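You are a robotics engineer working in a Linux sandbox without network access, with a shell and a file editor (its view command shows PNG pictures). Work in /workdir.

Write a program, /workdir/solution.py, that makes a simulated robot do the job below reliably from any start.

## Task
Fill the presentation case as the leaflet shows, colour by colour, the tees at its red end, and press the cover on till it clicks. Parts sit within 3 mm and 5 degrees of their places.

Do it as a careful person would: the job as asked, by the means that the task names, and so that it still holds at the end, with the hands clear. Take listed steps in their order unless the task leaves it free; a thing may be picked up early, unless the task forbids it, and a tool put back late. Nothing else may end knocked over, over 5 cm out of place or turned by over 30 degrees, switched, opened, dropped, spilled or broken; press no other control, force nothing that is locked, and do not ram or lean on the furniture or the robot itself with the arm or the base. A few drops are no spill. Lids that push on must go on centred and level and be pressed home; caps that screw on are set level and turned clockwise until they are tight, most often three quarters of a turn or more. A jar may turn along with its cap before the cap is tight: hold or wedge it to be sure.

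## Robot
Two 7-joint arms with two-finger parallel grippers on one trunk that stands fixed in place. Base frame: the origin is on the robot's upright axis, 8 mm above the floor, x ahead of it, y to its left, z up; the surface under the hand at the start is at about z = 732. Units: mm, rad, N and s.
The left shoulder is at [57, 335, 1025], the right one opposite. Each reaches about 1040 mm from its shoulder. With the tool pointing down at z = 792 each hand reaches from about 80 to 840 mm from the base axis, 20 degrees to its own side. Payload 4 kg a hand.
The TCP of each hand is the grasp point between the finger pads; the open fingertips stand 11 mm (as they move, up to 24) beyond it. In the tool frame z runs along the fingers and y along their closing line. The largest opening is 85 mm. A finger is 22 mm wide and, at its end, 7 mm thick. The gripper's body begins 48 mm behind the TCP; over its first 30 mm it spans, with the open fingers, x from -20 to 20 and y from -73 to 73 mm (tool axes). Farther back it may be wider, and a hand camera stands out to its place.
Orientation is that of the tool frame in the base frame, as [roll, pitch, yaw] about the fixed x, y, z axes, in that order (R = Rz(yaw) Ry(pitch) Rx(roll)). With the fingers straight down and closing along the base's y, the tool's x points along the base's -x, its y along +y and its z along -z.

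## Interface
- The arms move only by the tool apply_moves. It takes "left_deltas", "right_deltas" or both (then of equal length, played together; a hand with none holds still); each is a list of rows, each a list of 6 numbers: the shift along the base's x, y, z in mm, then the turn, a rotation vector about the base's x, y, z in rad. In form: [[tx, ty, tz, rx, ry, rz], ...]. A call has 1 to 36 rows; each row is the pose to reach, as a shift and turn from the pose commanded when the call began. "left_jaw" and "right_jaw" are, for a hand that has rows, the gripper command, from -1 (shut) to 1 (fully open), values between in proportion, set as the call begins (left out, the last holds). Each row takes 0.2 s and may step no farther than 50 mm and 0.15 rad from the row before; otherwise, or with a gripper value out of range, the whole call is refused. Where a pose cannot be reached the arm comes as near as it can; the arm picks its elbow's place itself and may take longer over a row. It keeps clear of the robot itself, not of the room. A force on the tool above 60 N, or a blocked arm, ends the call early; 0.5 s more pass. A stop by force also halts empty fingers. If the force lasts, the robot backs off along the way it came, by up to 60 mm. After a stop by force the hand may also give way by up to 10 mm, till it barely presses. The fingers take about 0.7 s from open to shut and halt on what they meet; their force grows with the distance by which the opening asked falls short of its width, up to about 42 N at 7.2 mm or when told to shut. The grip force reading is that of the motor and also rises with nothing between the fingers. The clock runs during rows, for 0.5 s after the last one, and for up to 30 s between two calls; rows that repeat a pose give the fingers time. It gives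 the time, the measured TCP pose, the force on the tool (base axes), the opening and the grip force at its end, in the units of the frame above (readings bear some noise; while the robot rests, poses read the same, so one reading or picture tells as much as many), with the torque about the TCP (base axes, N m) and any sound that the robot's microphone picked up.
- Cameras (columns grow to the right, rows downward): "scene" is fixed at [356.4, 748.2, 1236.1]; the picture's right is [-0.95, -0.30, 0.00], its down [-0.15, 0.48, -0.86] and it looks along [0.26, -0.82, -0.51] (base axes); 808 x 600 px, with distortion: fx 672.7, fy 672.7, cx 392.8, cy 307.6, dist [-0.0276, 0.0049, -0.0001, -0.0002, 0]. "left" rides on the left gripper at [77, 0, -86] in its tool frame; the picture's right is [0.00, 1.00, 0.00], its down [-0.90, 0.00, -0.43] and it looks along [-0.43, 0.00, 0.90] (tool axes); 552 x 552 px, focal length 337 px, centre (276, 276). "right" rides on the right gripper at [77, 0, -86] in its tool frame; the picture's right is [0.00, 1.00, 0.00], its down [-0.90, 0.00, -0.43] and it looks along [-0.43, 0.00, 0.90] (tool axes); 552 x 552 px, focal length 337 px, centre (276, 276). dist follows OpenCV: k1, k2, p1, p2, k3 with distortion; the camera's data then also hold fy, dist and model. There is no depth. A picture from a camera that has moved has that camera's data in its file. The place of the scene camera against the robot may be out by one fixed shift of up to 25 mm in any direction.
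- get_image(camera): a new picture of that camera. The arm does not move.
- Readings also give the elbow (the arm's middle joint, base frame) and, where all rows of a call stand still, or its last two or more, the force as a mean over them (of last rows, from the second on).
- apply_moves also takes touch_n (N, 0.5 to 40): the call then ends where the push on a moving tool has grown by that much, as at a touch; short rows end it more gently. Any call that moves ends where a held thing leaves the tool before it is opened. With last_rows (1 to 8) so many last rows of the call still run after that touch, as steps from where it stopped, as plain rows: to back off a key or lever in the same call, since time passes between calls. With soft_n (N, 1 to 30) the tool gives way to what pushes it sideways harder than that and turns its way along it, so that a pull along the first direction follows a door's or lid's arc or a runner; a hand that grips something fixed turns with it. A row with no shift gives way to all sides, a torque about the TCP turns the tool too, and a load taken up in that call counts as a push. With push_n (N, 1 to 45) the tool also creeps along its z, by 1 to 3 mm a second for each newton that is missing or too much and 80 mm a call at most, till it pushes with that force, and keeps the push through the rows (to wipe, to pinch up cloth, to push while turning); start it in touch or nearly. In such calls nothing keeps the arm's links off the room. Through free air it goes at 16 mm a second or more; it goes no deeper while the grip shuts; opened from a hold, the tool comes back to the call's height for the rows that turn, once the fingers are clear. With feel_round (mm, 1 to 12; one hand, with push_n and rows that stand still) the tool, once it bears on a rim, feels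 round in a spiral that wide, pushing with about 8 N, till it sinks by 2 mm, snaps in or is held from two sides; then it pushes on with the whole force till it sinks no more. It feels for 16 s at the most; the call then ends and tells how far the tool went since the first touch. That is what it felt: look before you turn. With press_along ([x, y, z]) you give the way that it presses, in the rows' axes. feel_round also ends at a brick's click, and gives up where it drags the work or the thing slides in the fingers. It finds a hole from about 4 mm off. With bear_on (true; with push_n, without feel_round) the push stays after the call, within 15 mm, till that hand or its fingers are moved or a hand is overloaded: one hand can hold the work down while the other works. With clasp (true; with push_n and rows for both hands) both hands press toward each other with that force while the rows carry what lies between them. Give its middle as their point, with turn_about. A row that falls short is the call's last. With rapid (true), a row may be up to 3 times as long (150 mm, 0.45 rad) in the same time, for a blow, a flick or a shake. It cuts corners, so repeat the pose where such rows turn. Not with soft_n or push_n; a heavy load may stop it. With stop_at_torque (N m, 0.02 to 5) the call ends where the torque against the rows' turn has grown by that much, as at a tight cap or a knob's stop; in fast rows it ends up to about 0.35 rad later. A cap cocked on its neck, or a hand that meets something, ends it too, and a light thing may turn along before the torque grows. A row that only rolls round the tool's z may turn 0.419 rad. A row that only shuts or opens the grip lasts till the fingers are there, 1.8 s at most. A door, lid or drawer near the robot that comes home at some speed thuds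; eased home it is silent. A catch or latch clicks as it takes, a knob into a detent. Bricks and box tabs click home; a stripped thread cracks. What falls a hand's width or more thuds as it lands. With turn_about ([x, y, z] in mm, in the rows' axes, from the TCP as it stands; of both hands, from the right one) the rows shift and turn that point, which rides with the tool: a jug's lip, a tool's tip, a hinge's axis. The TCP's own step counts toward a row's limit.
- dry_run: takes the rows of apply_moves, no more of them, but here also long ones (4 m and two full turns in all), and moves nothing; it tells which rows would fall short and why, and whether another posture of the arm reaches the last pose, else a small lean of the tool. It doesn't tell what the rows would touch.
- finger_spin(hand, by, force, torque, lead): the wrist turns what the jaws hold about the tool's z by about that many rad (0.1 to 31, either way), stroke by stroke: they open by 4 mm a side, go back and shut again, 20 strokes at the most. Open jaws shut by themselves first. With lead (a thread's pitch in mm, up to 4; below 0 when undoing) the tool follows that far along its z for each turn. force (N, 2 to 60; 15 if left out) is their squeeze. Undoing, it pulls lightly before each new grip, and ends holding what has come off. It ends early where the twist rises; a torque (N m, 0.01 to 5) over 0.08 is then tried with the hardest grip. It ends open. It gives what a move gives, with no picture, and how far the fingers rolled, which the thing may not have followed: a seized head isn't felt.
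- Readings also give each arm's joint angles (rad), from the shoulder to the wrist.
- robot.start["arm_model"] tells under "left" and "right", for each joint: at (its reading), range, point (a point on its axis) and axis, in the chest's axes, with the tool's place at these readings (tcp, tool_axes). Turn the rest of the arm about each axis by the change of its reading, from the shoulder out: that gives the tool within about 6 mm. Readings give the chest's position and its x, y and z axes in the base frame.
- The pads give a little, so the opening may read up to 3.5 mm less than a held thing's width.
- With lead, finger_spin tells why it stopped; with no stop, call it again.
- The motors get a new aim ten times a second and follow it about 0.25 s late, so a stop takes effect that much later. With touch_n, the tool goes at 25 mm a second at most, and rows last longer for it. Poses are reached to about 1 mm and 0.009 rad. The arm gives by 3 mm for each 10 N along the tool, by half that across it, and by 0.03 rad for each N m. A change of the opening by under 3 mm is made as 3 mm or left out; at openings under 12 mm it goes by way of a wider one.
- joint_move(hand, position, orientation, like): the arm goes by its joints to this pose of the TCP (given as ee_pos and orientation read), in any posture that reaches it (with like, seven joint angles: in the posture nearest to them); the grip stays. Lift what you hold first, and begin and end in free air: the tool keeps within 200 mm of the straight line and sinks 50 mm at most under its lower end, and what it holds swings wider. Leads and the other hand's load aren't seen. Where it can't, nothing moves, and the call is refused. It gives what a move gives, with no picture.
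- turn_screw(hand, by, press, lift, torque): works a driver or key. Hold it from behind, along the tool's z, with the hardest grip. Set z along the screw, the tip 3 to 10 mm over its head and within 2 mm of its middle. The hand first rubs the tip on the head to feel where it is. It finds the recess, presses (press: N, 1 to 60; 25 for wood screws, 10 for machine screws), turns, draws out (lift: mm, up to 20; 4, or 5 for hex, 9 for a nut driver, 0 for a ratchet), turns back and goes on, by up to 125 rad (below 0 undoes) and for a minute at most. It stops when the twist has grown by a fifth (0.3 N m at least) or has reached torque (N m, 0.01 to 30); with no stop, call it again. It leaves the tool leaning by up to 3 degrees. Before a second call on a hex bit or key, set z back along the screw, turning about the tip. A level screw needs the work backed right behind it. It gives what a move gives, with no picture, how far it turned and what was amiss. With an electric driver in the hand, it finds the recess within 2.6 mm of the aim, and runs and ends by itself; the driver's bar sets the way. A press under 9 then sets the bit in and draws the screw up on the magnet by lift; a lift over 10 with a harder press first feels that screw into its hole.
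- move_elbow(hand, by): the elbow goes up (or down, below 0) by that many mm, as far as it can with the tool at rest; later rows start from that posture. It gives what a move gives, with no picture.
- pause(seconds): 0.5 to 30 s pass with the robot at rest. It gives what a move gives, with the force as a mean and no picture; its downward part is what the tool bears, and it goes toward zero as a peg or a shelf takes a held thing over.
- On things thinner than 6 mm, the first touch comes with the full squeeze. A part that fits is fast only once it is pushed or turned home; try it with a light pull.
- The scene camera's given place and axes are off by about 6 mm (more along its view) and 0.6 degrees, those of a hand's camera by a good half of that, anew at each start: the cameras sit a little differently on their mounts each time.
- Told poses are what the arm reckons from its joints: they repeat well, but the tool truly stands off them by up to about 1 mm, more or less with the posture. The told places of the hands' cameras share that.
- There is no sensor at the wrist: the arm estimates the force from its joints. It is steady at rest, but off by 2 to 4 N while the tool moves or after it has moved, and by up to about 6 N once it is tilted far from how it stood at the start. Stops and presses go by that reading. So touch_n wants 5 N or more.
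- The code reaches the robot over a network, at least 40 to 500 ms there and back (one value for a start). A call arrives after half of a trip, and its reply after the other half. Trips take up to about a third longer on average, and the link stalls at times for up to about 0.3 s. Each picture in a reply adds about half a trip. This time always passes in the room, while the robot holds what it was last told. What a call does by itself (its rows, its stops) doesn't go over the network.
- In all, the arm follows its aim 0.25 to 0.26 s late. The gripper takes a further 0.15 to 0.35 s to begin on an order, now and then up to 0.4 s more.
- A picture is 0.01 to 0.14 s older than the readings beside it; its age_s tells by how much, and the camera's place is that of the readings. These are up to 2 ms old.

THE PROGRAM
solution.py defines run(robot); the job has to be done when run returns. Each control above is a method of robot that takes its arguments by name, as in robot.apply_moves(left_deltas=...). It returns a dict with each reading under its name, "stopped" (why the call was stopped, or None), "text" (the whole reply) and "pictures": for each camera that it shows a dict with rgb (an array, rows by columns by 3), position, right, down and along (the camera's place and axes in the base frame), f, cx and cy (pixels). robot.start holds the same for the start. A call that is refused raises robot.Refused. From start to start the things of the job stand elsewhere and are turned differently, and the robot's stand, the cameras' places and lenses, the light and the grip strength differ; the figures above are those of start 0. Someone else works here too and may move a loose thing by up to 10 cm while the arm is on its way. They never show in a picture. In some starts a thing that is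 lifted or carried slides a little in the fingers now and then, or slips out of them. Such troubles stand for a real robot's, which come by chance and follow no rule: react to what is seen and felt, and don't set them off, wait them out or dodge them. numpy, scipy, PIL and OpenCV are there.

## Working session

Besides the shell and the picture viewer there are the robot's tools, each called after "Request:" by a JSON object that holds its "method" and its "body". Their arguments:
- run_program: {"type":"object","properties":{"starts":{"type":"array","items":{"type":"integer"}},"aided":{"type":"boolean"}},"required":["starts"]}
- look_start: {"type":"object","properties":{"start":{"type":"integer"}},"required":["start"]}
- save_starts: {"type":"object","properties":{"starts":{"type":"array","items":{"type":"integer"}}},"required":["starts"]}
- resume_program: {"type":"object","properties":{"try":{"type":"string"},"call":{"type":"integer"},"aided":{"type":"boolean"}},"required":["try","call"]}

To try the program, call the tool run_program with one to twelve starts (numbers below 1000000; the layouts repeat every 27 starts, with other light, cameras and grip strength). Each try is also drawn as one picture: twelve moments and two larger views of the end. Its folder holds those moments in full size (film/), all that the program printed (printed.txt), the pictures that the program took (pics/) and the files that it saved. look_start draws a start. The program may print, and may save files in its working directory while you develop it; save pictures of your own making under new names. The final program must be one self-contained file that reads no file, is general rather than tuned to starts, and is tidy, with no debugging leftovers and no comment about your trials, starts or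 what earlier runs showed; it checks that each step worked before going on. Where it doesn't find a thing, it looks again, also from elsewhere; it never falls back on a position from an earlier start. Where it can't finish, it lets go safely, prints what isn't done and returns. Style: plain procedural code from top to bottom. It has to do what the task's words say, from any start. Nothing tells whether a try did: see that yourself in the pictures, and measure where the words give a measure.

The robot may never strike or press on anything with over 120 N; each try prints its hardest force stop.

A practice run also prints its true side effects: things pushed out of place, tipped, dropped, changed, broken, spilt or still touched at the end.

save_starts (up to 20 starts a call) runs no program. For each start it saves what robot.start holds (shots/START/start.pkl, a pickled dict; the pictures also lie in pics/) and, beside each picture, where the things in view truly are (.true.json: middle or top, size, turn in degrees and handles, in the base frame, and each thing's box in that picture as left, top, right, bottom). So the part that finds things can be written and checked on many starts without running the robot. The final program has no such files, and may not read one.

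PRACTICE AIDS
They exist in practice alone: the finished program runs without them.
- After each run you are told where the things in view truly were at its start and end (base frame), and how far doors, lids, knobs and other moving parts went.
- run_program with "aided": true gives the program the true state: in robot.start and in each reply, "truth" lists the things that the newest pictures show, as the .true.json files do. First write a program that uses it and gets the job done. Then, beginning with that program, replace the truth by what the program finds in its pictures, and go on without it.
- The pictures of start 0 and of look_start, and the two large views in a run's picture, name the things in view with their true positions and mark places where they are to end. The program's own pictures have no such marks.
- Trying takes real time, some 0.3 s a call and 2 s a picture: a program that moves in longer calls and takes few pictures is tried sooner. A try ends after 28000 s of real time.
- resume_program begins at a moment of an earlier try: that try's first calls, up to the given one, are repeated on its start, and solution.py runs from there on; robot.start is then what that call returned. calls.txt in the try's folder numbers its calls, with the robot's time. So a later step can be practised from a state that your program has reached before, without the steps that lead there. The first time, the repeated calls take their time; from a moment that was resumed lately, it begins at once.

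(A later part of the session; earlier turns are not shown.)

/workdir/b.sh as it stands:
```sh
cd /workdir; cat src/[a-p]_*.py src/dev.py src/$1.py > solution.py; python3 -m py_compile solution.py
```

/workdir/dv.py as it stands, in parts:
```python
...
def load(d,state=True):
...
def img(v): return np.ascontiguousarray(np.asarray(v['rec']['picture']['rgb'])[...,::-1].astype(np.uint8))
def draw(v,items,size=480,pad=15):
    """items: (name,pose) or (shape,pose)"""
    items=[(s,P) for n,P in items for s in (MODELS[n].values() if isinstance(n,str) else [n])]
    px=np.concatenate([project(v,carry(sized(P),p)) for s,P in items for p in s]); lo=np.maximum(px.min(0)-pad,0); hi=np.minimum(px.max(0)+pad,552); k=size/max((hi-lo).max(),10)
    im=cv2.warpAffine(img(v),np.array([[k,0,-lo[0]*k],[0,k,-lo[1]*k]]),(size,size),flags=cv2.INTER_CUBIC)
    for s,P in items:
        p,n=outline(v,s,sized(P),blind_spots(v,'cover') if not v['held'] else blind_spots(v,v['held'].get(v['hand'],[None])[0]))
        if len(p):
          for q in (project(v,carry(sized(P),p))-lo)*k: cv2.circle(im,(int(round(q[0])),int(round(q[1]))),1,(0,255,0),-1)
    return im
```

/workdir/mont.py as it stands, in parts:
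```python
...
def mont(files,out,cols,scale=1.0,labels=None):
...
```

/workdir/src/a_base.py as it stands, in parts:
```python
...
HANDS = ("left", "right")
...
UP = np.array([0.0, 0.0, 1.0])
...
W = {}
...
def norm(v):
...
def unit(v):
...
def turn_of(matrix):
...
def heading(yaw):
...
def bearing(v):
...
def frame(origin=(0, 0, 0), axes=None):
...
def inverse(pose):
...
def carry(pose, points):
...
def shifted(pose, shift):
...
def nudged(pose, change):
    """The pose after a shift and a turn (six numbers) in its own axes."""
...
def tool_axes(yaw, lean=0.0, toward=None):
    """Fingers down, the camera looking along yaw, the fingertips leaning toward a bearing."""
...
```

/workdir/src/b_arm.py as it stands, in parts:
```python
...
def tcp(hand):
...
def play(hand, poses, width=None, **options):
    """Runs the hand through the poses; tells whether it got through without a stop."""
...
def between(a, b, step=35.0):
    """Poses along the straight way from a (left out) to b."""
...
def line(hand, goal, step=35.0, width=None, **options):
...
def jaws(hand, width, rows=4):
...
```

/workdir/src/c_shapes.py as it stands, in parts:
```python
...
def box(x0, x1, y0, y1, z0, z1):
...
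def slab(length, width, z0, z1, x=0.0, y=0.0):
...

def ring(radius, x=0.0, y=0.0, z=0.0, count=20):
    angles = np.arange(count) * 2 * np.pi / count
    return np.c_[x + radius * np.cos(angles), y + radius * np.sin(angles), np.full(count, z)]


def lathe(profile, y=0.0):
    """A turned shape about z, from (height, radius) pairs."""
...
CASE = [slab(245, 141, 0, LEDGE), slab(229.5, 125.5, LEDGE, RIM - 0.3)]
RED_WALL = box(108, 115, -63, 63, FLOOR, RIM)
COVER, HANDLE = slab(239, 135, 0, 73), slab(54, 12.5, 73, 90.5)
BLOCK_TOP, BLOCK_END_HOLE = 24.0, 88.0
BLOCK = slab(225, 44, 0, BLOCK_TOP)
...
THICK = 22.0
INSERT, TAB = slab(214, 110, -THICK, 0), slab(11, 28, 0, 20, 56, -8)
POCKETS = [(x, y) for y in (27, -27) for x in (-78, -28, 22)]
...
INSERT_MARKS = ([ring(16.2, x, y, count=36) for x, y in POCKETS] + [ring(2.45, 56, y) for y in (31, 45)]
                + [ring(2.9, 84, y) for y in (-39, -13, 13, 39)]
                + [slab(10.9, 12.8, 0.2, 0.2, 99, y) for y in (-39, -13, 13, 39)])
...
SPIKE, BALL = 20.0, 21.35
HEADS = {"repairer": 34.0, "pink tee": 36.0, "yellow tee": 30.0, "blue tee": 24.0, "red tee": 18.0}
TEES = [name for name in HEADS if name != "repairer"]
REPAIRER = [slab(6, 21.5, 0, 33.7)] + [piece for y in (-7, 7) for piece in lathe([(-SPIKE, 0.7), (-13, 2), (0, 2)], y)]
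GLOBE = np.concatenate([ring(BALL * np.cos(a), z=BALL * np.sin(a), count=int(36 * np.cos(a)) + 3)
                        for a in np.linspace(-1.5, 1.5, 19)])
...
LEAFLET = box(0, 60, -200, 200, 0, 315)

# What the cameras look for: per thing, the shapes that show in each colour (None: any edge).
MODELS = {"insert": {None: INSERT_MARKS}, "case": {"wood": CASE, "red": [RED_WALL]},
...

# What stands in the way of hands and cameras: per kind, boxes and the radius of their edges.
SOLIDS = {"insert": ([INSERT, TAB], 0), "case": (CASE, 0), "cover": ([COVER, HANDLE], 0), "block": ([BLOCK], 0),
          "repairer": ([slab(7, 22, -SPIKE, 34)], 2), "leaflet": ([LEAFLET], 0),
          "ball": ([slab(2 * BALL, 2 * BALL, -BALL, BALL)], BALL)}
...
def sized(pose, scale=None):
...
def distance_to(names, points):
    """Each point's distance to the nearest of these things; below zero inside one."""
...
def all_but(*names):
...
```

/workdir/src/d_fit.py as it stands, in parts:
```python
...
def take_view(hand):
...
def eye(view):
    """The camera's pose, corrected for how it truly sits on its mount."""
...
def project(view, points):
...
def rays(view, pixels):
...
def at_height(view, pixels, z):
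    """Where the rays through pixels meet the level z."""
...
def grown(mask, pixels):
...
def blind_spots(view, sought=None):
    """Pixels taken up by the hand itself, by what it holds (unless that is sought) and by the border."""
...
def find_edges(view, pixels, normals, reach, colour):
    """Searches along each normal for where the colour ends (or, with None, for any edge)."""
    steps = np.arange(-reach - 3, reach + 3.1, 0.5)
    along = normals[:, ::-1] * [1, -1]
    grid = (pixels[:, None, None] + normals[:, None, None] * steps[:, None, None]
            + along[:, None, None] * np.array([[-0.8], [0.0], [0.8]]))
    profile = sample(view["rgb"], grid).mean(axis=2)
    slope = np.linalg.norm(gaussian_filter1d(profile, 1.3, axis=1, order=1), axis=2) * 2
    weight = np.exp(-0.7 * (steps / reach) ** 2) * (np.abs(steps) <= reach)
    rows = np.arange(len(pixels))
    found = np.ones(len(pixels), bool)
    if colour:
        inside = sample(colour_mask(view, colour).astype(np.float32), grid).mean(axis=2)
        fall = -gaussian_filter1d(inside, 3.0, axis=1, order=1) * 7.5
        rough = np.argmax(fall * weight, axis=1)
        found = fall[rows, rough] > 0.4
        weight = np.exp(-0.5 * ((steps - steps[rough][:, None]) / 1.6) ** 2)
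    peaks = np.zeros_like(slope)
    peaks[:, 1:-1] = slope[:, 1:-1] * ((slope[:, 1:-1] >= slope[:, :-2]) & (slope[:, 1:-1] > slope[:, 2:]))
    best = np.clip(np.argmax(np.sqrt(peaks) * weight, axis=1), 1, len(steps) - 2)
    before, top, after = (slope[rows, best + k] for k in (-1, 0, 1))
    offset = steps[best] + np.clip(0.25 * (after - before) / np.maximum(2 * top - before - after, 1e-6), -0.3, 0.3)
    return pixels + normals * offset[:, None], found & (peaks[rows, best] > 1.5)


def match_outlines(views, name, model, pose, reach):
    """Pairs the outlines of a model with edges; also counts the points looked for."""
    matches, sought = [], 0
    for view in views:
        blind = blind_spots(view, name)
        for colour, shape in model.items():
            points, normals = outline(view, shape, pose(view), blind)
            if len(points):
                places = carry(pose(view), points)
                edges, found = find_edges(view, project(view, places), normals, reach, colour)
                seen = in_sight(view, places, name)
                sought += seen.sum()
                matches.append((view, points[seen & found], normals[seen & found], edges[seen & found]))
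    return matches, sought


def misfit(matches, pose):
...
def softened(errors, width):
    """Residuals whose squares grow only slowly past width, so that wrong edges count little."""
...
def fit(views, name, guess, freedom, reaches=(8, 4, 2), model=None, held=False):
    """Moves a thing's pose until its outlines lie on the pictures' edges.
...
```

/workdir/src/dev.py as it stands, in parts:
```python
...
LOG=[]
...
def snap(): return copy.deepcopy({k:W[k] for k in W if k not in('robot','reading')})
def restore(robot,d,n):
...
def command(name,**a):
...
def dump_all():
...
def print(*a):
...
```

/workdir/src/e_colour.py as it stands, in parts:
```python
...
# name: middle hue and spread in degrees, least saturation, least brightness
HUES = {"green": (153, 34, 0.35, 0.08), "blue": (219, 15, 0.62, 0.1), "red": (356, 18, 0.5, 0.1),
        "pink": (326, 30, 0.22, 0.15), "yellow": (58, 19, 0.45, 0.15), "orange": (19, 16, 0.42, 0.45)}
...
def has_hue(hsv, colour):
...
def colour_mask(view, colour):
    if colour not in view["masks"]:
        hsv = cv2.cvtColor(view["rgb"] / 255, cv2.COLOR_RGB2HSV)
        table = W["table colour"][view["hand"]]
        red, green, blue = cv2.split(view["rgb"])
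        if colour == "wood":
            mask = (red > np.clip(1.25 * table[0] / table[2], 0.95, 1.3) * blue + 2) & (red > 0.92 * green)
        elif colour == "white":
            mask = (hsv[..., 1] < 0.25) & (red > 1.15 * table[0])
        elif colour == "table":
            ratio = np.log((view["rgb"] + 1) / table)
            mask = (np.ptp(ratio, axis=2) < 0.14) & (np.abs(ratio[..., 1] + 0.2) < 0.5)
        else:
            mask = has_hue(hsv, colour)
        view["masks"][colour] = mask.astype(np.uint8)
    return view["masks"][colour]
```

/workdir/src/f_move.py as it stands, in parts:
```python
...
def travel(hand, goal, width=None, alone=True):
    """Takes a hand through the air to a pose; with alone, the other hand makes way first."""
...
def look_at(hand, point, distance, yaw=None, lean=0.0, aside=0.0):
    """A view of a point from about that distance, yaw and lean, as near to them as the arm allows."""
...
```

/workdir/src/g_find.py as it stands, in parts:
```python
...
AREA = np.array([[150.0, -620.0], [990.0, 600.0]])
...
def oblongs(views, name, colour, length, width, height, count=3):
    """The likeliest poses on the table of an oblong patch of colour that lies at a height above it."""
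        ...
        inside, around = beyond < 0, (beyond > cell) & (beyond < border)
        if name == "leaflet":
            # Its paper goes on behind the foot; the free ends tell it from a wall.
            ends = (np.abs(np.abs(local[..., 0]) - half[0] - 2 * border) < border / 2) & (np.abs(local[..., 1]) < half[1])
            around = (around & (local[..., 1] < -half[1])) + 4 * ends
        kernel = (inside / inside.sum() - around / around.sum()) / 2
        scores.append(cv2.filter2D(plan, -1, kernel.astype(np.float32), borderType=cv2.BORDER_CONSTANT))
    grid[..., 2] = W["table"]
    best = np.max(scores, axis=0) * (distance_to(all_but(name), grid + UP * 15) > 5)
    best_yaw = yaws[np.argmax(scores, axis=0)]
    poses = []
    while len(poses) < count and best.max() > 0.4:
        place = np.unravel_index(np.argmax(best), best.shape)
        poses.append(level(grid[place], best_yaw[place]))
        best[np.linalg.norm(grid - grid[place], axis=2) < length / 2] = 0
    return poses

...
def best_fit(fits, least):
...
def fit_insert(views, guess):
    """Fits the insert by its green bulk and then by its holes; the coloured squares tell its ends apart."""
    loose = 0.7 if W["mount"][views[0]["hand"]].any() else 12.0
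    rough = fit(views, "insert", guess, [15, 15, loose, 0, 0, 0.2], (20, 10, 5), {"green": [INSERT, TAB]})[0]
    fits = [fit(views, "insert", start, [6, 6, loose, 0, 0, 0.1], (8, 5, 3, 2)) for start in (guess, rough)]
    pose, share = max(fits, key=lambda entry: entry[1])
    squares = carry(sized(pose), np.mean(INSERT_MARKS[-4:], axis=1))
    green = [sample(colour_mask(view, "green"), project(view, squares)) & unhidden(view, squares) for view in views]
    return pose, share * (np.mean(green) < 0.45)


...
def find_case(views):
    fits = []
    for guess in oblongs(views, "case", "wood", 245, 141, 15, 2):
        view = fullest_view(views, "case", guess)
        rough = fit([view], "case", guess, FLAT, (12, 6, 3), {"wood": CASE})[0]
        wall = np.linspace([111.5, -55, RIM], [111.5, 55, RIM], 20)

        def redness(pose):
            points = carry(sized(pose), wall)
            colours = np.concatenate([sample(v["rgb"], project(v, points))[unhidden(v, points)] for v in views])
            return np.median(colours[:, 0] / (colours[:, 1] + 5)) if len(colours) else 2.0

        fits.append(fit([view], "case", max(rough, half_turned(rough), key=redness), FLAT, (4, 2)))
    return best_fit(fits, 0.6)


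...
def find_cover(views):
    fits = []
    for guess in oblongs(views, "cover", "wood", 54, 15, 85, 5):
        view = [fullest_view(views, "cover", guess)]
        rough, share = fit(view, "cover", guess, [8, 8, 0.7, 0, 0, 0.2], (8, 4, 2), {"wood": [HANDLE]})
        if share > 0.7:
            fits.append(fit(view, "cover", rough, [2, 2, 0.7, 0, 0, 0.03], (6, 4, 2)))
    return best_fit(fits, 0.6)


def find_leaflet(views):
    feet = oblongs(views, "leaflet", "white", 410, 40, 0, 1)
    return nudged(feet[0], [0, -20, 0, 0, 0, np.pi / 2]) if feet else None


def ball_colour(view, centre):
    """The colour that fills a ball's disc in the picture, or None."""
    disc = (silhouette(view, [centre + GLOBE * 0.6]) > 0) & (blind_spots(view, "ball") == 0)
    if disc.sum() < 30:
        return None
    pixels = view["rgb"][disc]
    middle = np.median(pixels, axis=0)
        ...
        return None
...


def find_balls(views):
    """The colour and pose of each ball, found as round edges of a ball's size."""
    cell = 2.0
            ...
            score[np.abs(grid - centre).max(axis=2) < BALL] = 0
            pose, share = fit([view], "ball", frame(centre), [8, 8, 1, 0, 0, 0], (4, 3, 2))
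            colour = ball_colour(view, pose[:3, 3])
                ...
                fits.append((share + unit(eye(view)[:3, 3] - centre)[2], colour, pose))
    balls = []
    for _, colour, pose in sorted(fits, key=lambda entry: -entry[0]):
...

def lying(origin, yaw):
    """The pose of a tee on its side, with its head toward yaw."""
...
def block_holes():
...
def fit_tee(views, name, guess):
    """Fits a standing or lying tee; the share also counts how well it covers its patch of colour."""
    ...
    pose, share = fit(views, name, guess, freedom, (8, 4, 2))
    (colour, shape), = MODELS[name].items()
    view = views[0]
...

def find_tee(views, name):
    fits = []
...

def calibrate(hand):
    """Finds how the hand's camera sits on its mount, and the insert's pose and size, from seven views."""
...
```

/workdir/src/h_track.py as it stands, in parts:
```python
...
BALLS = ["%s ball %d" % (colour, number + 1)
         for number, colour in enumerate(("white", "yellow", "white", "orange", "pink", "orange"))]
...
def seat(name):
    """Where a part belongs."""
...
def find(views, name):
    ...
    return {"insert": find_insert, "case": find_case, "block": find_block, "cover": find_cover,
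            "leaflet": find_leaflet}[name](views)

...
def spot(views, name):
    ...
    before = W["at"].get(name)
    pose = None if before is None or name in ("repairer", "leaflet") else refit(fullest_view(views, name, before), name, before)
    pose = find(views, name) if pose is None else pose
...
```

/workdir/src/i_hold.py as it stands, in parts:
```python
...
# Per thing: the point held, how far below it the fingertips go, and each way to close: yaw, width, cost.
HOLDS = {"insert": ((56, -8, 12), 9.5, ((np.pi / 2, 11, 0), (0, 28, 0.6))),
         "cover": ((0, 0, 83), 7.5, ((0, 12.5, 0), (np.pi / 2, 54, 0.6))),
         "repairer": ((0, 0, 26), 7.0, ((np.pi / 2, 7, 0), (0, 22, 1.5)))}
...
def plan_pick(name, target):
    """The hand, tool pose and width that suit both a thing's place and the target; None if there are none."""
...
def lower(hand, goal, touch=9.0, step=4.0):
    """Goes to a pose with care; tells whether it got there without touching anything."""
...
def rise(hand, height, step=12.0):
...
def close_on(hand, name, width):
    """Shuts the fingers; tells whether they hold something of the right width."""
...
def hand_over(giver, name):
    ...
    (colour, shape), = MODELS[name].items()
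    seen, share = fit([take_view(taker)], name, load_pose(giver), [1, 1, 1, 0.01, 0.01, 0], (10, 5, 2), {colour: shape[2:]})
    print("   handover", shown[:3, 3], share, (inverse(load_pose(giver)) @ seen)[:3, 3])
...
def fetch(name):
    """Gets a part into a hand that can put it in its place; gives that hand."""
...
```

View /workdir/tmp/a.png

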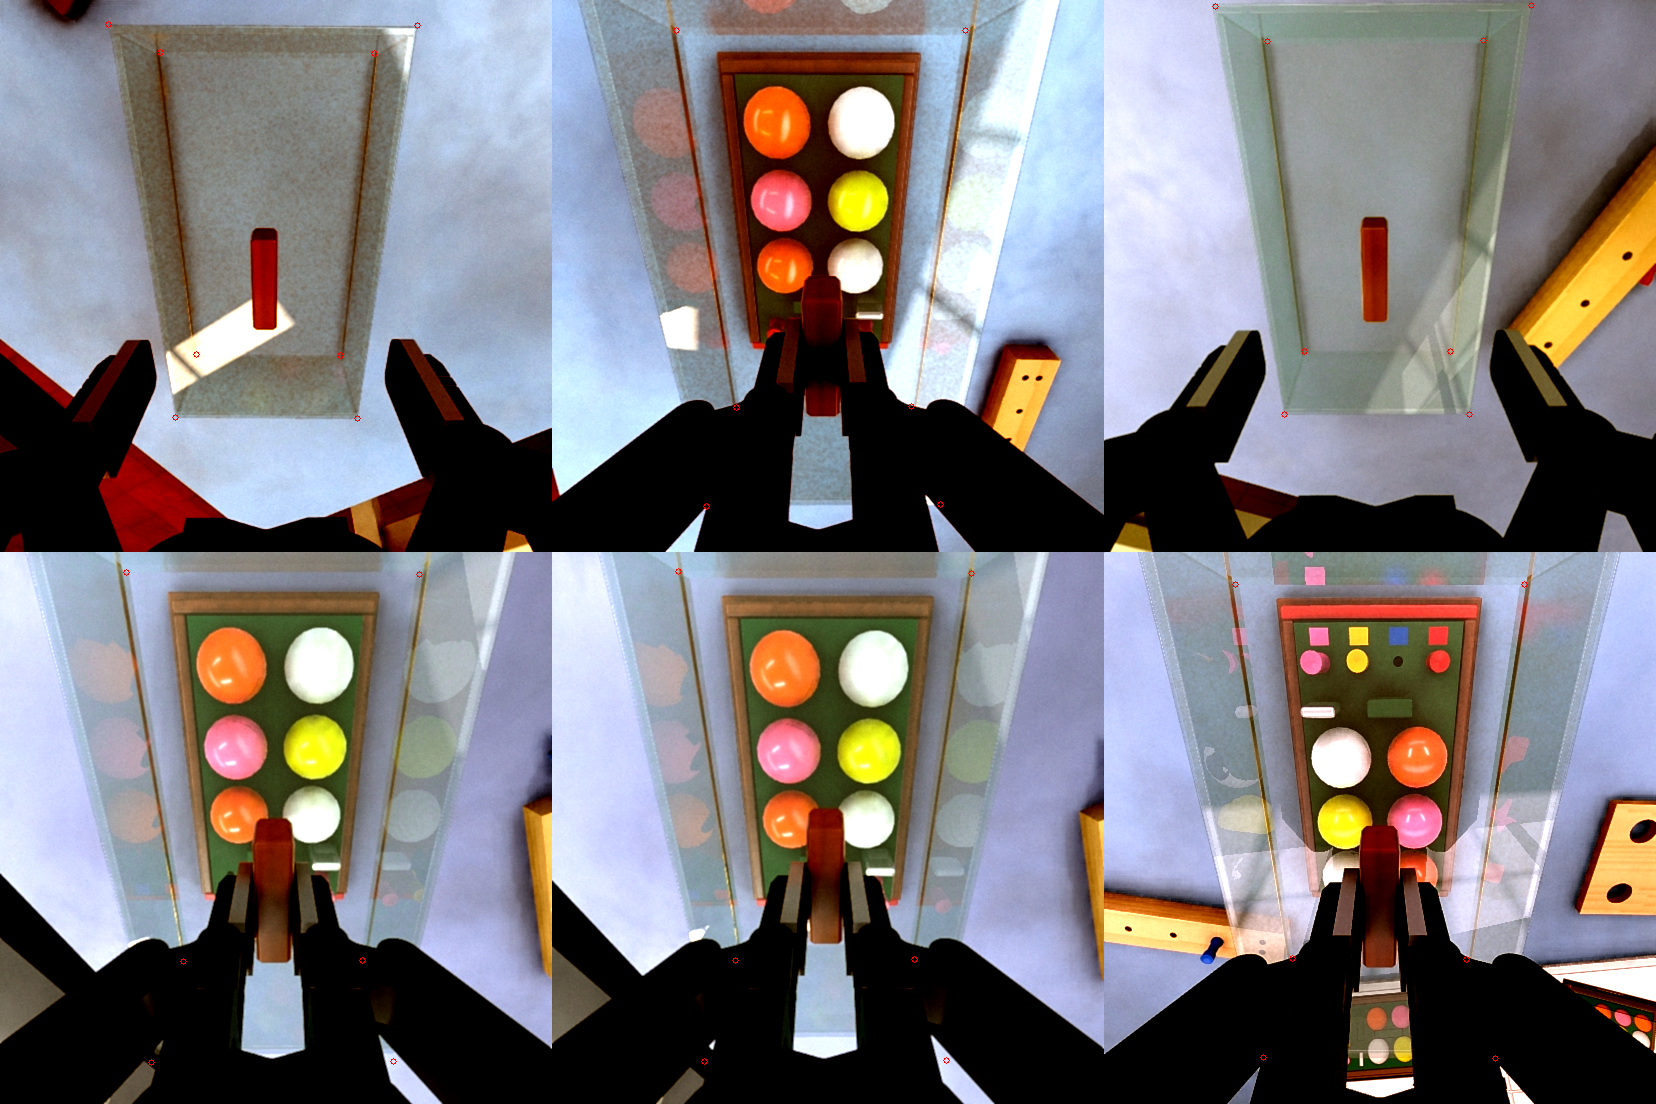

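```bash
cd /workdir && python3 - <<'EOF'
p='/workdir/src/c_shapes.py'; s=open(p).read()
a=s.index('# What the cameras look for'); b=s.index('# What stands in the way')
s=s[:a]+'''# What the cameras look for: per thing, the shapes that show in each colour ("edge": by any edge at all).
MODELS = {"insert": [("edge", INSERT_MARKS)], "case": [("wood", CASE), ("red", [RED_WALL])],
          "cover": [("dark wood", [HANDLE]), ("edge", [COVER]), ("edge", COVER_ENDS)],
          "block": [("wood", [BLOCK])], "repairer": [("edge", REPAIRER)], "ball": [("edge", [GLOBE])]}
MODELS.update({name: [(name.split()[0], lathe([(-SPIKE, 0.6), (-13, 2.5), (0, 2.5), (0, 6), (2, 6), (6, 4.5),
                                               (HEADS[name] - 10, 4.5), (HEADS[name] - 6, 5.8), (HEADS[name], 6.05)]))]
               for name in TEES})

'''+s[b:]
s=s.replace('BLOCK_TOP, BLOCK_END_HOLE','COVER_ENDS = [slab(0.2, 120, 0, 0, x) for x in (-118, 118)]\nBLOCK_TOP, BLOCK_END_HOLE',1)
s=s.replace('"leaflet": ([LEAFLET], 0),','"leaflet": ([LEAFLET], 0), "rest": ([slab(193, 115, 0, 10)], 0),')
open(p,'w').write(s)
p='/workdir/src/d_fit.py'; s=open(p).read()
s=s.replace('in model.items():','in model:').replace('    if colour:\n','    if colour != "edge":\n').replace('(or, with None, for any edge)','or for any edge')
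open(p,'w').write(s)
p='/workdir/src/e_colour.py'; s=open(p).read()
s=s.replace('''        if colour == "wood":
            mask = (red > np.clip(1.25 * table[0] / table[2], 0.95, 1.3) * blue + 2) & (red > 0.92 * green)
''','''        if colour == "wood":
            mask = (red > np.clip(1.25 * table[0] / table[2], 0.95, 1.3) * blue + 2) & (red > 0.92 * green)
        elif colour == "dark wood":
            mask = colour_mask(view, "wood") & (green < 0.8 * table[1])
        elif colour == "blue":
            mask = has_hue(hsv, colour) & (red < 0.48 * table[0] / table[2] * blue)
''').replace('(219, 15, 0.62, 0.1)','(219, 15, 0.55, 0.1)')
open(p,'w').write(s)

p='/workdir/src/g_find.py'; s=open(p).read()
s=s.replace('{"green": [INSERT, TAB]}','[("green", [INSERT, TAB])]').replace('{"wood": CASE}','MODELS["case"][:1]').replace('{"wood": [HANDLE]}','MODELS["cover"][:1]').replace('(colour, shape), = MODELS[name].items()','colour, shape = MODELS[name][0]')
s=s.replace('''def find_leaflet''','''def find_rest(views):
    return next(iter(oblongs(views, "rest", "wood", 193, 115, 12, 1)), None)


def find_leaflet''')
s=s.replace('''(distance_to(all_but(name), grid + UP * 15) > 5)''','''(distance_to(all_but(name, *HEADS, *BALLS), grid + UP * 8) > 5)''')
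s=s.replace('''def ball_colour''','''def resting_places(view, pixel, lift):
    """Where a thing seen at a pixel may be, if its middle lies that far above what it rests on."""
    places = []
    for name, top, dimple in (("cover", 73, 0), ("insert", 0, 7.5), ("block", BLOCK_TOP, 0), ("rest", 10, 3.4)):
        if name in W["at"]:
            height = W["at"][name][2, 3] + top * W["scale"]
            place = at_height(view, pixel, height + (lift - dimple * (lift == BALL)) * W["scale"])
            if distance_to([name], [*place[:2], height]) < 5:
                places.append(place)
    place = at_height(view, pixel, W["table"] + lift * W["scale"])
    on_table = np.all((AREA[0] < place[:2]) & (place[:2] < AREA[1]))
    return places + [place] * bool(on_table and distance_to(all_but("leaflet", "rest", *HEADS, *BALLS), place) > -4)


def ball_colour''')
a=s.index('            pose, share = fit([view], "ball", frame(centre)'); b=s.index('    balls = []')
s=s[:a]+'''            for place in resting_places(view, project(view, centre), BALL)[:1]:
                pose, share = fit([view], "ball", frame(place), [8, 8, 0.5, 0, 0, 0], (4, 3, 2))
                colour = ball_colour(view, pose[:3, 3])
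                if colour and share > 0.7:
                    fits.append((share + unit(eye(view)[:3, 3] - centre)[2], colour, pose))
'''+s[b:]
a=s.index('def find_tee'); b=s.index('def calibrate')
s=s[:a]+'''def patches(view, mask, least, most):
    """The pixels of each patch of a mask that covers so many square mm of the table and is seen from above."""
    count, labels, stats, middles = cv2.connectedComponentsWithStats(grown(grown(mask > blind_spots(view), 1), -1))
    ways = eye(view)[:3, 3] - at_height(view, middles, W["table"])
    areas = stats[:, cv2.CC_STAT_AREA] * (ways @ eye(view)[:3, 2] / view["f"]) ** 2
    return [np.argwhere(labels == label)[:, ::-1] for label in range(1, count)
            if least < areas[label] < most and unit(ways[label])[2] > 0.65]


def lying_guesses(view, pixels, name):
    """Both ways round in which a tee or the repairer may lie to make that patch."""
    guesses = []
    for place in resting_places(view, pixels.mean(axis=0), 6.0 if name in TEES else 3.5):
        yaw = bearing(np.linalg.svd(at_height(view, pixels, place[2]) - place, full_matrices=False)[2][0])
        guesses += [lying(place - heading(to) * (HEADS[name] / 2 - 4), to) for to in (yaw, yaw + np.pi)]
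    return guesses


def find_tee(views, name):
    fits = []
    for view in views:
        for pixels in patches(view, colour_mask(view, name.split()[0]), 70, 1200):
            ray = rays(view, pixels.mean(axis=0))
            guesses = [hole for hole in block_holes() + [seat(name)] * ("insert" in W["at"])
                       if norm(np.cross(ray, carry(hole, UP * HEADS[name] / 2) - eye(view)[:3, 3])) < 10]
            fits += [fit_tee([view], name, guess) for guess in guesses or lying_guesses(view, pixels, name)]
    return best_fit(fits, 0.5)


'''+s[b:]
open(p,'w').write(s)
p='/workdir/src/h_track.py'; s=open(p).read()
s=s.replace('"leaflet": find_leaflet}','"rest": find_rest, "leaflet": find_leaflet}').replace('("repairer", "leaflet")','("repairer", "rest", "leaflet")')
open(p,'w').write(s)
p='/workdir/dv.py'; s=open(p).read()
s=s.replace('MODELS[n].values()','[m[1] for m in MODELS[n]]')
s+='''
_c={}
def at_call(d,c,after=0):
    if d not in _c: _c[d]=(load('runs/'+d),pickle.load(open('runs/'+d+'/snap.pkl','rb')))
    vs,SN=_c[d]; v=min(vs,key=lambda v:abs(v['rec']['call']-c)); W.update(copy.deepcopy(SN.get(v['rec']['call'] if not after else after,{}))); v['masks']={}; return v
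'''
open(p,'w').write(s)
EOF
sh b.sh x6; cat > t9.py <<'EOF'
from dv import *
vs=load('runs/014_start0')
for v in vs[:5]: print([(c,P[:3,3].round()) for c,P in find_balls([v]) if c=='yellow'])
for d,c in (('013_start0',296),('013_start0',320),('013_start4',237),('012_start9',231),('012_start9',252)):
    v=at_call(d,c); P=W['at']['cover']; o=[]
    for mod in MODELS['cover']:
        m,n=match_outlines([v],'cover',[mod],lambda _:sized(P),3); _,pts,nor,ed=m[0]; e=misfit(m,lambda _:sized(P)); o.append(round(np.sum(abs(e)<1.3)/n,2))
    q=carry(inverse(P),at_height(v,ed,P[2,3]))/W['scale']; print(o,np.percentile(q[pts[:,0]<0,0],[25,50,75]),np.percentile(q[pts[:,0]>0,0],[25,50,75]),carry(inverse(P),eye(v)[:3,3]))
EOF
python3 t9.py
```

```text
[]
[]
[('yellow', array([478., 366., 753.]))]
[('yellow', array([478., 365., 753.]))]
[('yellow', array([478., 365., 753.]))]
[np.float64(0.8), np.float64(0.95), np.float64(0.4)] [-119.18 -118.09 -117.26] [118.96 119.41 119.69] [-81.58   6.33 244.53]
[np.float64(0.73), np.float64(0.95), np.float64(0.53)] [-118.65 -117.6  -117.13] [118.97 119.26 119.55] [-78.25   1.58 244.86]
[np.float64(0.89), np.float64(0.93), np.float64(0.43)] [-118.48 -118.23 -117.88] [118.85 119.23 119.47] [-75.82   3.07 251.9 ]
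[np.float64(0.51), np.float64(0.9), np.float64(0.35)] [-117.09 -116.9  -116.81] [119.15 119.45 119.87] [-74.62   1.13 239.15]Traceback (most recent call last):
  File "/workdir/t9.py", line 7, in <module>
    m,n=match_outlines([v],'cover',[mod],lambda _:sized(P),3); _,pts,nor,ed=m[0]; e=misfit(m,lambda _:sized(P)); o.append(round(np.sum(abs(e)<1.3)/n,2))
                                                                            ~^^^
IndexError: list index out of range
```

```bash
cd /workdir && cat > t9.py <<'EOF'
from dv import *
ims=[];ms=[]
for d,c in (('013_start0',296),('013_start4',237),('012_start9',231),('013_start0',303),('013_start4',274),('012_start9',238)):
    v=at_call(d,c); held='cover' not in W['at']; P=W['held'][v['hand']][1] if held else W['at']['cover']
    if c==274: P=_c=at_call(d,244)['held']['right'][1]
    if held:
        G=P; P,sh=fit([v],'cover',P,[8,0.5,4,0,0,0],(30,14,6,3),MODELS['cover'][:1],True); print(sh,(inverse(G)@P)[:3,3])
        P,sh=fit([v],'cover',P,[3,2,2,0.02,0.05,0.01],(8,5,3,2),None,True); print(sh,(inverse(G)@P)[:3,3],turn_of((inverse(G)@P)[:3,:3])*1e3); P=v['tool']@P
    ims.append(draw(v,[([HANDLE],P)],280))
    rgb=v['rec']['picture']['rgb']; v['rec']['picture']['rgb']=np.dstack([colour_mask(v,'dark wood')*255,colour_mask(v,'wood')*100,colour_mask(v,'wood')*100]); ms.append(draw(v,[([HANDLE],P)],280))
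mont(ims+ms,'tmp/a.png',6)
EOF
python3 t9.py
```

```text
0.8153846153846154 [-1.25  0.07  2.53]
0.8258258258258259 [ 0.22  0.06 -0.05] [0.36 0.47 0.73]
0.8026315789473685 [-0.85  0.08 -6.11]
0.7817109144542773 [ 0.7   0.13 -9.02] [-1.89  4.24  1.06]
0.7301587301587301 [-4.    0.19  3.57]
0.7560240963855421 [-3.83 -0.08  0.  ] [-2.39 -0.48 -0.06]
```

View /workdir/tmp/a.png

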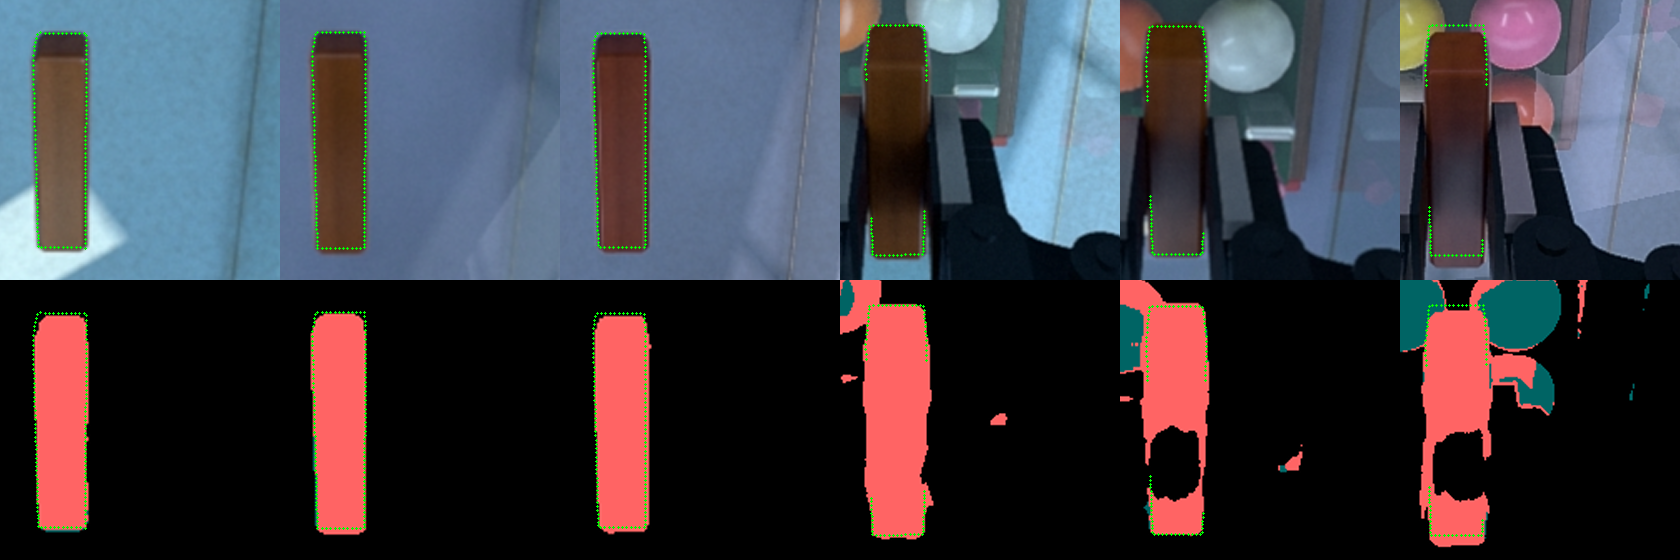

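```bash
cd /workdir && python3 - <<'EOF'
p='/workdir/src/c_shapes.py'; s=open(p).read()
s=s.replace('''def ring(''','''def rounded(piece, radius):
    """A box with its edges rounded off."""
    signs = np.sign(piece - piece.mean(axis=0))
    return (piece[:, None] + signs[:, None] * radius * (unit(box(0, 1, 0, 1, 0, 1)[1:]) - 1)).reshape(-1, 3)


def ring(''')
open(p,'w').write(s)
p='/workdir/dv.py'; s=open(p).read()
s+='''
def sd(v,shape,P,e):
    o=[]
    for p in shape:
        px=project(v,carry(P,p)); h=px[cv2.convexHull(px.astype(np.float32),returnPoints=False)[:,0]]
        n=unit((np.roll(h,-1,0)-h)[:,::-1]*[1,-1]); o.append((e@n.T-np.sum(n*h,1)).max(1))
    return np.min(o,0)
def frozen(v):
    v=dict(v); v['told']=eye(v); v['st']=dict(scale=W['scale'],at=dict(W['at'])); v['st']['table colour']=W['table colour']; return v
def shapefit(items,name,f,x0,sig,free,reaches=(6,4,3,2)):
    """items: (frozen view,pose)"""
    W['mount']={h:np.full(6,1e-9) for h in HANDS}; n=len(x0); x0=np.r_[x0,np.zeros(6*len(items))]; sig=np.r_[sig,np.tile(free,len(items))]; y=np.zeros(len(x0))
    for r in reaches:
        M=[]; x=x0+y*sig
        for i,(v,P) in enumerate(items):
            W.update(v['st'])
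            for k,mod in enumerate(f(x[:n])):
                M+=[(i,k,m) for m in match_outlines([v],name,[mod],lambda _:sized(nudged(P,x[n+6*i:])),r)[0] if len(m[1])]
        def res(y):
            x=x0+y*sig; F=f(x[:n])
            return np.r_[softened(np.concatenate([sd(m[0],F[k][1],sized(nudged(items[i][1],x[n+6*i:]),m[0]['st']['scale']),m[3]) for i,k,m in M]),r/4),y]
        s=least_squares(res,y,max_nfev=10); y=s.x
    x=x0+y*sig; print('rms',np.std(s.fun)); return x[:n],x[n:].reshape(-1,6)*[1,1,1,1e3,1e3,1e3]
'''
open(p,'w').write(s)
EOF
sh b.sh x6; cat > t9.py <<'EOF'
from dv import *
it=[]
for d,c in (('013_start0',296),('013_start0',320),('013_start4',237),('012_start9',231),('013_start0',303),('013_start0',327),('012_start9',238)):
    v=at_call(d,c); it.append((frozen(v),W['at']['cover'] if 'cover' in W['at'] else v['tool']@W['held'][v['hand']][1]))
f=lambda x:[("dark wood",[rounded(slab(x[0],x[1],x[8],x[2]),x[3])]),("edge",[slab(x[4],x[5],0,x[6])]),("edge",[slab(2*x[7],100,0,0)])]
print(*shapefit(it,'cover',f,[56,14,91,2,239,135,73,118.3,73],[2,.1,.5,1,1,1,1,1,1],[1,1,.3,.003,.003,.005]),sep='\n')
EOF
python3 t9.py
```

```text
rms 0.42766287265388236
[ 56.18  13.81  90.78   2.28 239.41 134.75  73.12 119.52  72.55]
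[[ 0.06  0.03  0.07 -0.25  3.42 -0.51]
 [-0.   -0.04  0.1  -0.88  5.35  0.08]
 [ 0.16 -0.04  0.14 -0.11  3.21  0.29]
 [ 0.01 -0.04 -0.01 -5.06  3.47  0.85]
 [ 1.66 -0.19  0.13 -4.22 -0.7  -0.38]
 [ 1.8  -0.04  0.09 -0.94 -0.11 -0.13]
 [ 0.24  0.08 -0.15 -0.81  1.23  0.58]]
```

```bash
cd /workdir && python3 - <<'EOF'
p='/workdir/src/c_shapes.py'; s=open(p).read()
s=s.replace('slab(239, 135, 0, 73), slab(54, 12.5, 73, 90.5)','slab(239.4, 134.8, 0, 73), rounded(slab(56.1, 13.8, 72.6, 90.8), 2.3)').replace('(-118, 118)','(-118.4, 118.4)').replace('slab(11, 28, 0, 20, 56, -8)','slab(12, 28, 0, 20, 56, -8)')
s=s.replace('"cover": ([COVER, HANDLE], 0)','"cover": ([COVER, slab(56, 14, 73, 91)], 0)')
open(p,'w').write(s)
p='/workdir/src/i_hold.py'; s=open(p).read()
s=s.replace('(np.pi / 2, 11, 0)','(np.pi / 2, 12, 0)').replace('(0, 12.5, 0), (np.pi / 2, 54, 0.6)','(0, 14, 0), (np.pi / 2, 56, 0.6)').replace('(colour, shape), = MODELS[name].items()','colour, shape = MODELS[name][0]').replace('{colour: shape[2:]}','[(colour, shape[2:])]')
open(p,'w').write(s)
EOF
cat > src/x6.py <<'EOF'
def run(robot):
    restore(robot,'013_start0',86); h='left'; n='yellow ball 2'
    def where(k='yellow lake ball'):
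        take_view(h); return [(t['centre'],t['yaw'],t['tilt']) for t in LOG[-1][3].get('truth',[]) if t['name']==k]
    try:
      for step in (20,45):
        fetch(n)
        a=frame([480,420,W['table']+110],tool_axes(-0.9)); travel(h,a)
        play(h,between(a,shifted(a,[0,-step*6,0]),step+0.01),70); print(step,tcp(h)[:3,3]); W['held'].clear()
        line(h,frame([520,200,W['table']+260],tool_axes(-0.9))); print(where()); command('pause',seconds=4); print(where())
        W['lost'][n]=np.array([480,280,W['table']])
      W['held']['right']=('x',None); plan=plan_pick('repairer',W['at']['repairer']); del W['held']['right']
      h,pose,width=plan; travel(h,shifted(pose,UP*40),20); lower(h,pose); close_on(h,'repairer',width); rise(h,50)
      travel(h,frame([560,170,W['table']+120],tool_axes(-0.9))); take_view(h); jaws(h,85); W['held'].clear(); print(where('pitch mark repairer'))
      for yaw,d in ((1.3,230),(-1.8,170),(-1,70)): look_at(h,np.array([560,170,W['table']]),d,yaw)
    finally: dump_all()
EOF
sh b.sh x6
```

```text
(no output)
```

Request:
{"method": "resume_program", "body": {"try": "013_start0", "call": 86, "aided": true}}

```text
start 0: the program ran to its end; ended at 241 s after 40 calls; force stops 0; side effects: none; picture: runs/015_start0/film.png
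truly, at the start (base frame, mm): presentation case middle [502.0, -27.0, 747.0], turned -76.0 degrees; green insert middle [507.0, 278.0, 752.0], turned -84.0 degrees; white lake ball middle [734.0, 282.0, 759.0], turned 87.0 degrees; yellow lake ball middle [657.0, 328.0, 759.0], turned 86.0 degrees; white lake ball middle [689.0, 205.0, 759.0], turned 87.0 degrees; orange lake ball middle [673.0, 266.0, 759.0], turned 87.0 degrees; pink lake ball middle [750.0, 220.0, 759.0], turned 84.0 degrees; orange lake ball middle [718.0, 344.0, 759.0], turned 89.0 degrees; pitch mark repairer middle [739.0, -124.0, 762.0], turned -78.0 degrees; red castle tee middle [672.0, -226.0, 738.0], turned 151.0 degrees; blue castle tee middle [679.0, -167.0, 738.0], turned -112.0 degrees; yellow castle tee middle [775.0, -292.0, 760.0], turned -78.0 degrees; pink castle tee middle [758.0, -209.0, 763.0], turned -78.0 degrees; clear cover middle [497.0, -330.0, 776.0], turned -121.0 degrees; ball rest middle [703.0, 274.0, 737.0], turned -76.0 degrees
truly, at the end (base frame, mm): presentation case middle [503.0, -29.0, 747.0], turned -76.0 degrees; green insert middle [503.0, -28.0, 764.0], turned -76.0 degrees; white lake ball middle [734.0, 282.0, 759.0], turned 87.0 degrees; yellow lake ball middle [451.0, 99.0, 753.0], turned -120.0 degrees; white lake ball middle [689.0, 205.0, 759.0], turned 87.0 degrees; orange lake ball middle [673.0, 266.0, 759.0], turned 87.0 degrees; pink lake ball middle [750.0, 220.0, 759.0], turned 84.0 degrees; orange lake ball middle [718.0, 344.0, 759.0], turned 89.0 degrees; pitch mark repairer middle [541.0, 154.0, 735.0], turned 39.0 degrees; clear cover middle [497.0, -330.0, 776.0], turned -121.0 degrees; ball rest middle [703.0, 274.0, 737.0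], turned -76.0 degrees; leaflet middle [934.0, 120.0, 867.0], turned -89.0 degrees; tee block middle [758.0, -209.0, 744.0], turned -78.0 degrees
```

```bash
cd /workdir; cat runs/015*/notes.txt; cat > t9.py <<'EOF'
from dv import *
vs=load('runs/015_start0')
ims=[img(v) for v in vs[-5:]]
for d,c in (('013_start0',63),('013_start0',78),('013_start4',63),('013_start4',78),('013_start4',5)):
    v=at_call(d,c); p=project(v,carry(W['at']['repairer'],[0,0,17])).astype(int); ims.append(cv2.resize(img(v)[p[1]-60:p[1]+60,p[0]-60:p[0]+60],(552,552),interpolation=cv2.INTER_CUBIC))
mont(ims,'tmp/a.png',5,0.6)
EOF
python3 t9.py
```

```text
20 [480.9 300.4 842. ]
[([487.0, 358.0, 753.0], 6.0, 67)]
[([487.0, 358.0, 753.0], 6.0, 67)]
   at grip left [ 0.34 -0.64 -0.3 ] [1.  0.6 1. ] 0.0
45 [480.9 150.7 842.6]
[([451.0, 99.0, 753.0], -120.0, 82)]
[([451.0, 99.0, 753.0], -120.0, 82)]
[([541.0, 154.0, 735.0], 39.0, 90)]Traceback (most recent call last):
  File "/workdir/t9.py", line 5, in <module>
    v=at_call(d,c); p=project(v,carry(W['at']['repairer'],[0,0,17])).astype(int); ims.append(cv2.resize(img(v)[p[1]-60:p[1]+60,p[0]-60:p[0]+60],(552,552),interpolation=cv2.INTER_CUBIC))
                                      ~~~~~~~^^^^^^^^^^^^
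KeyError: 'repairer'
```

View /workdir/tmp/a.png

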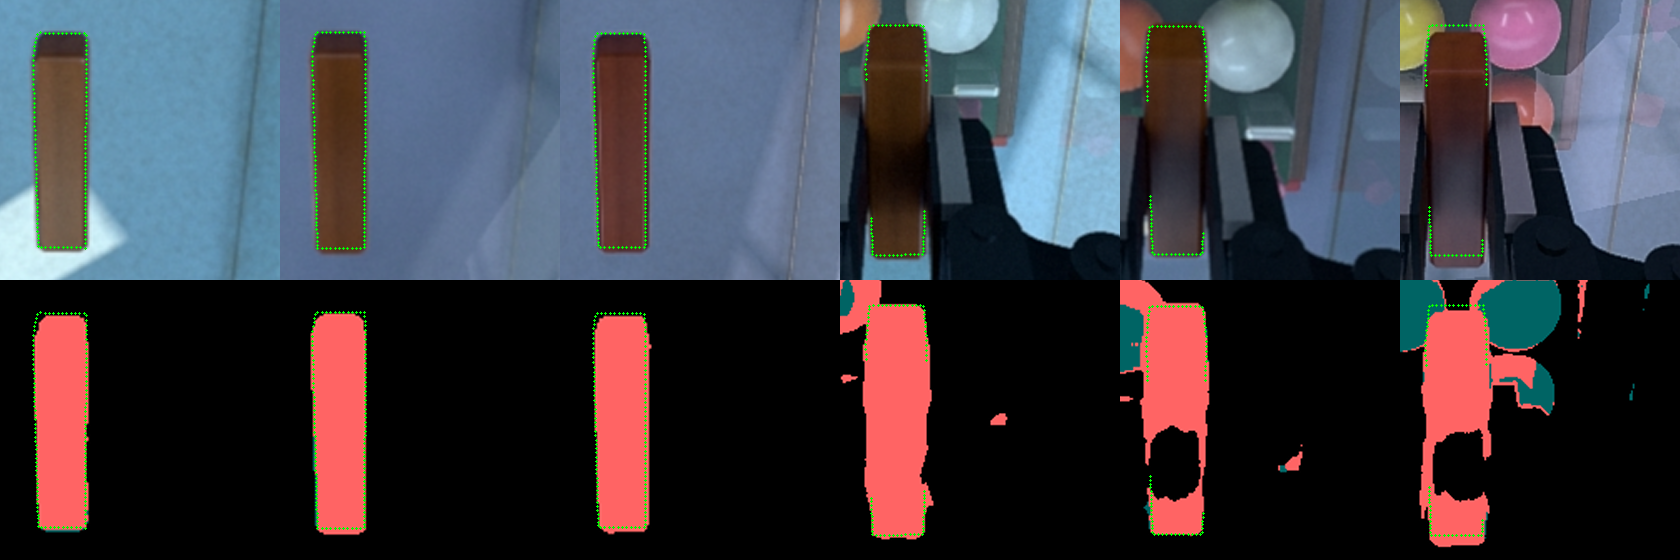

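```bash
cd /workdir && sed -i "s/v=at_call(d,c);/v=at_call(d,c,63 if c==5 else 0);/" t9.py && python3 t9.py
```

```text
(no output)
```

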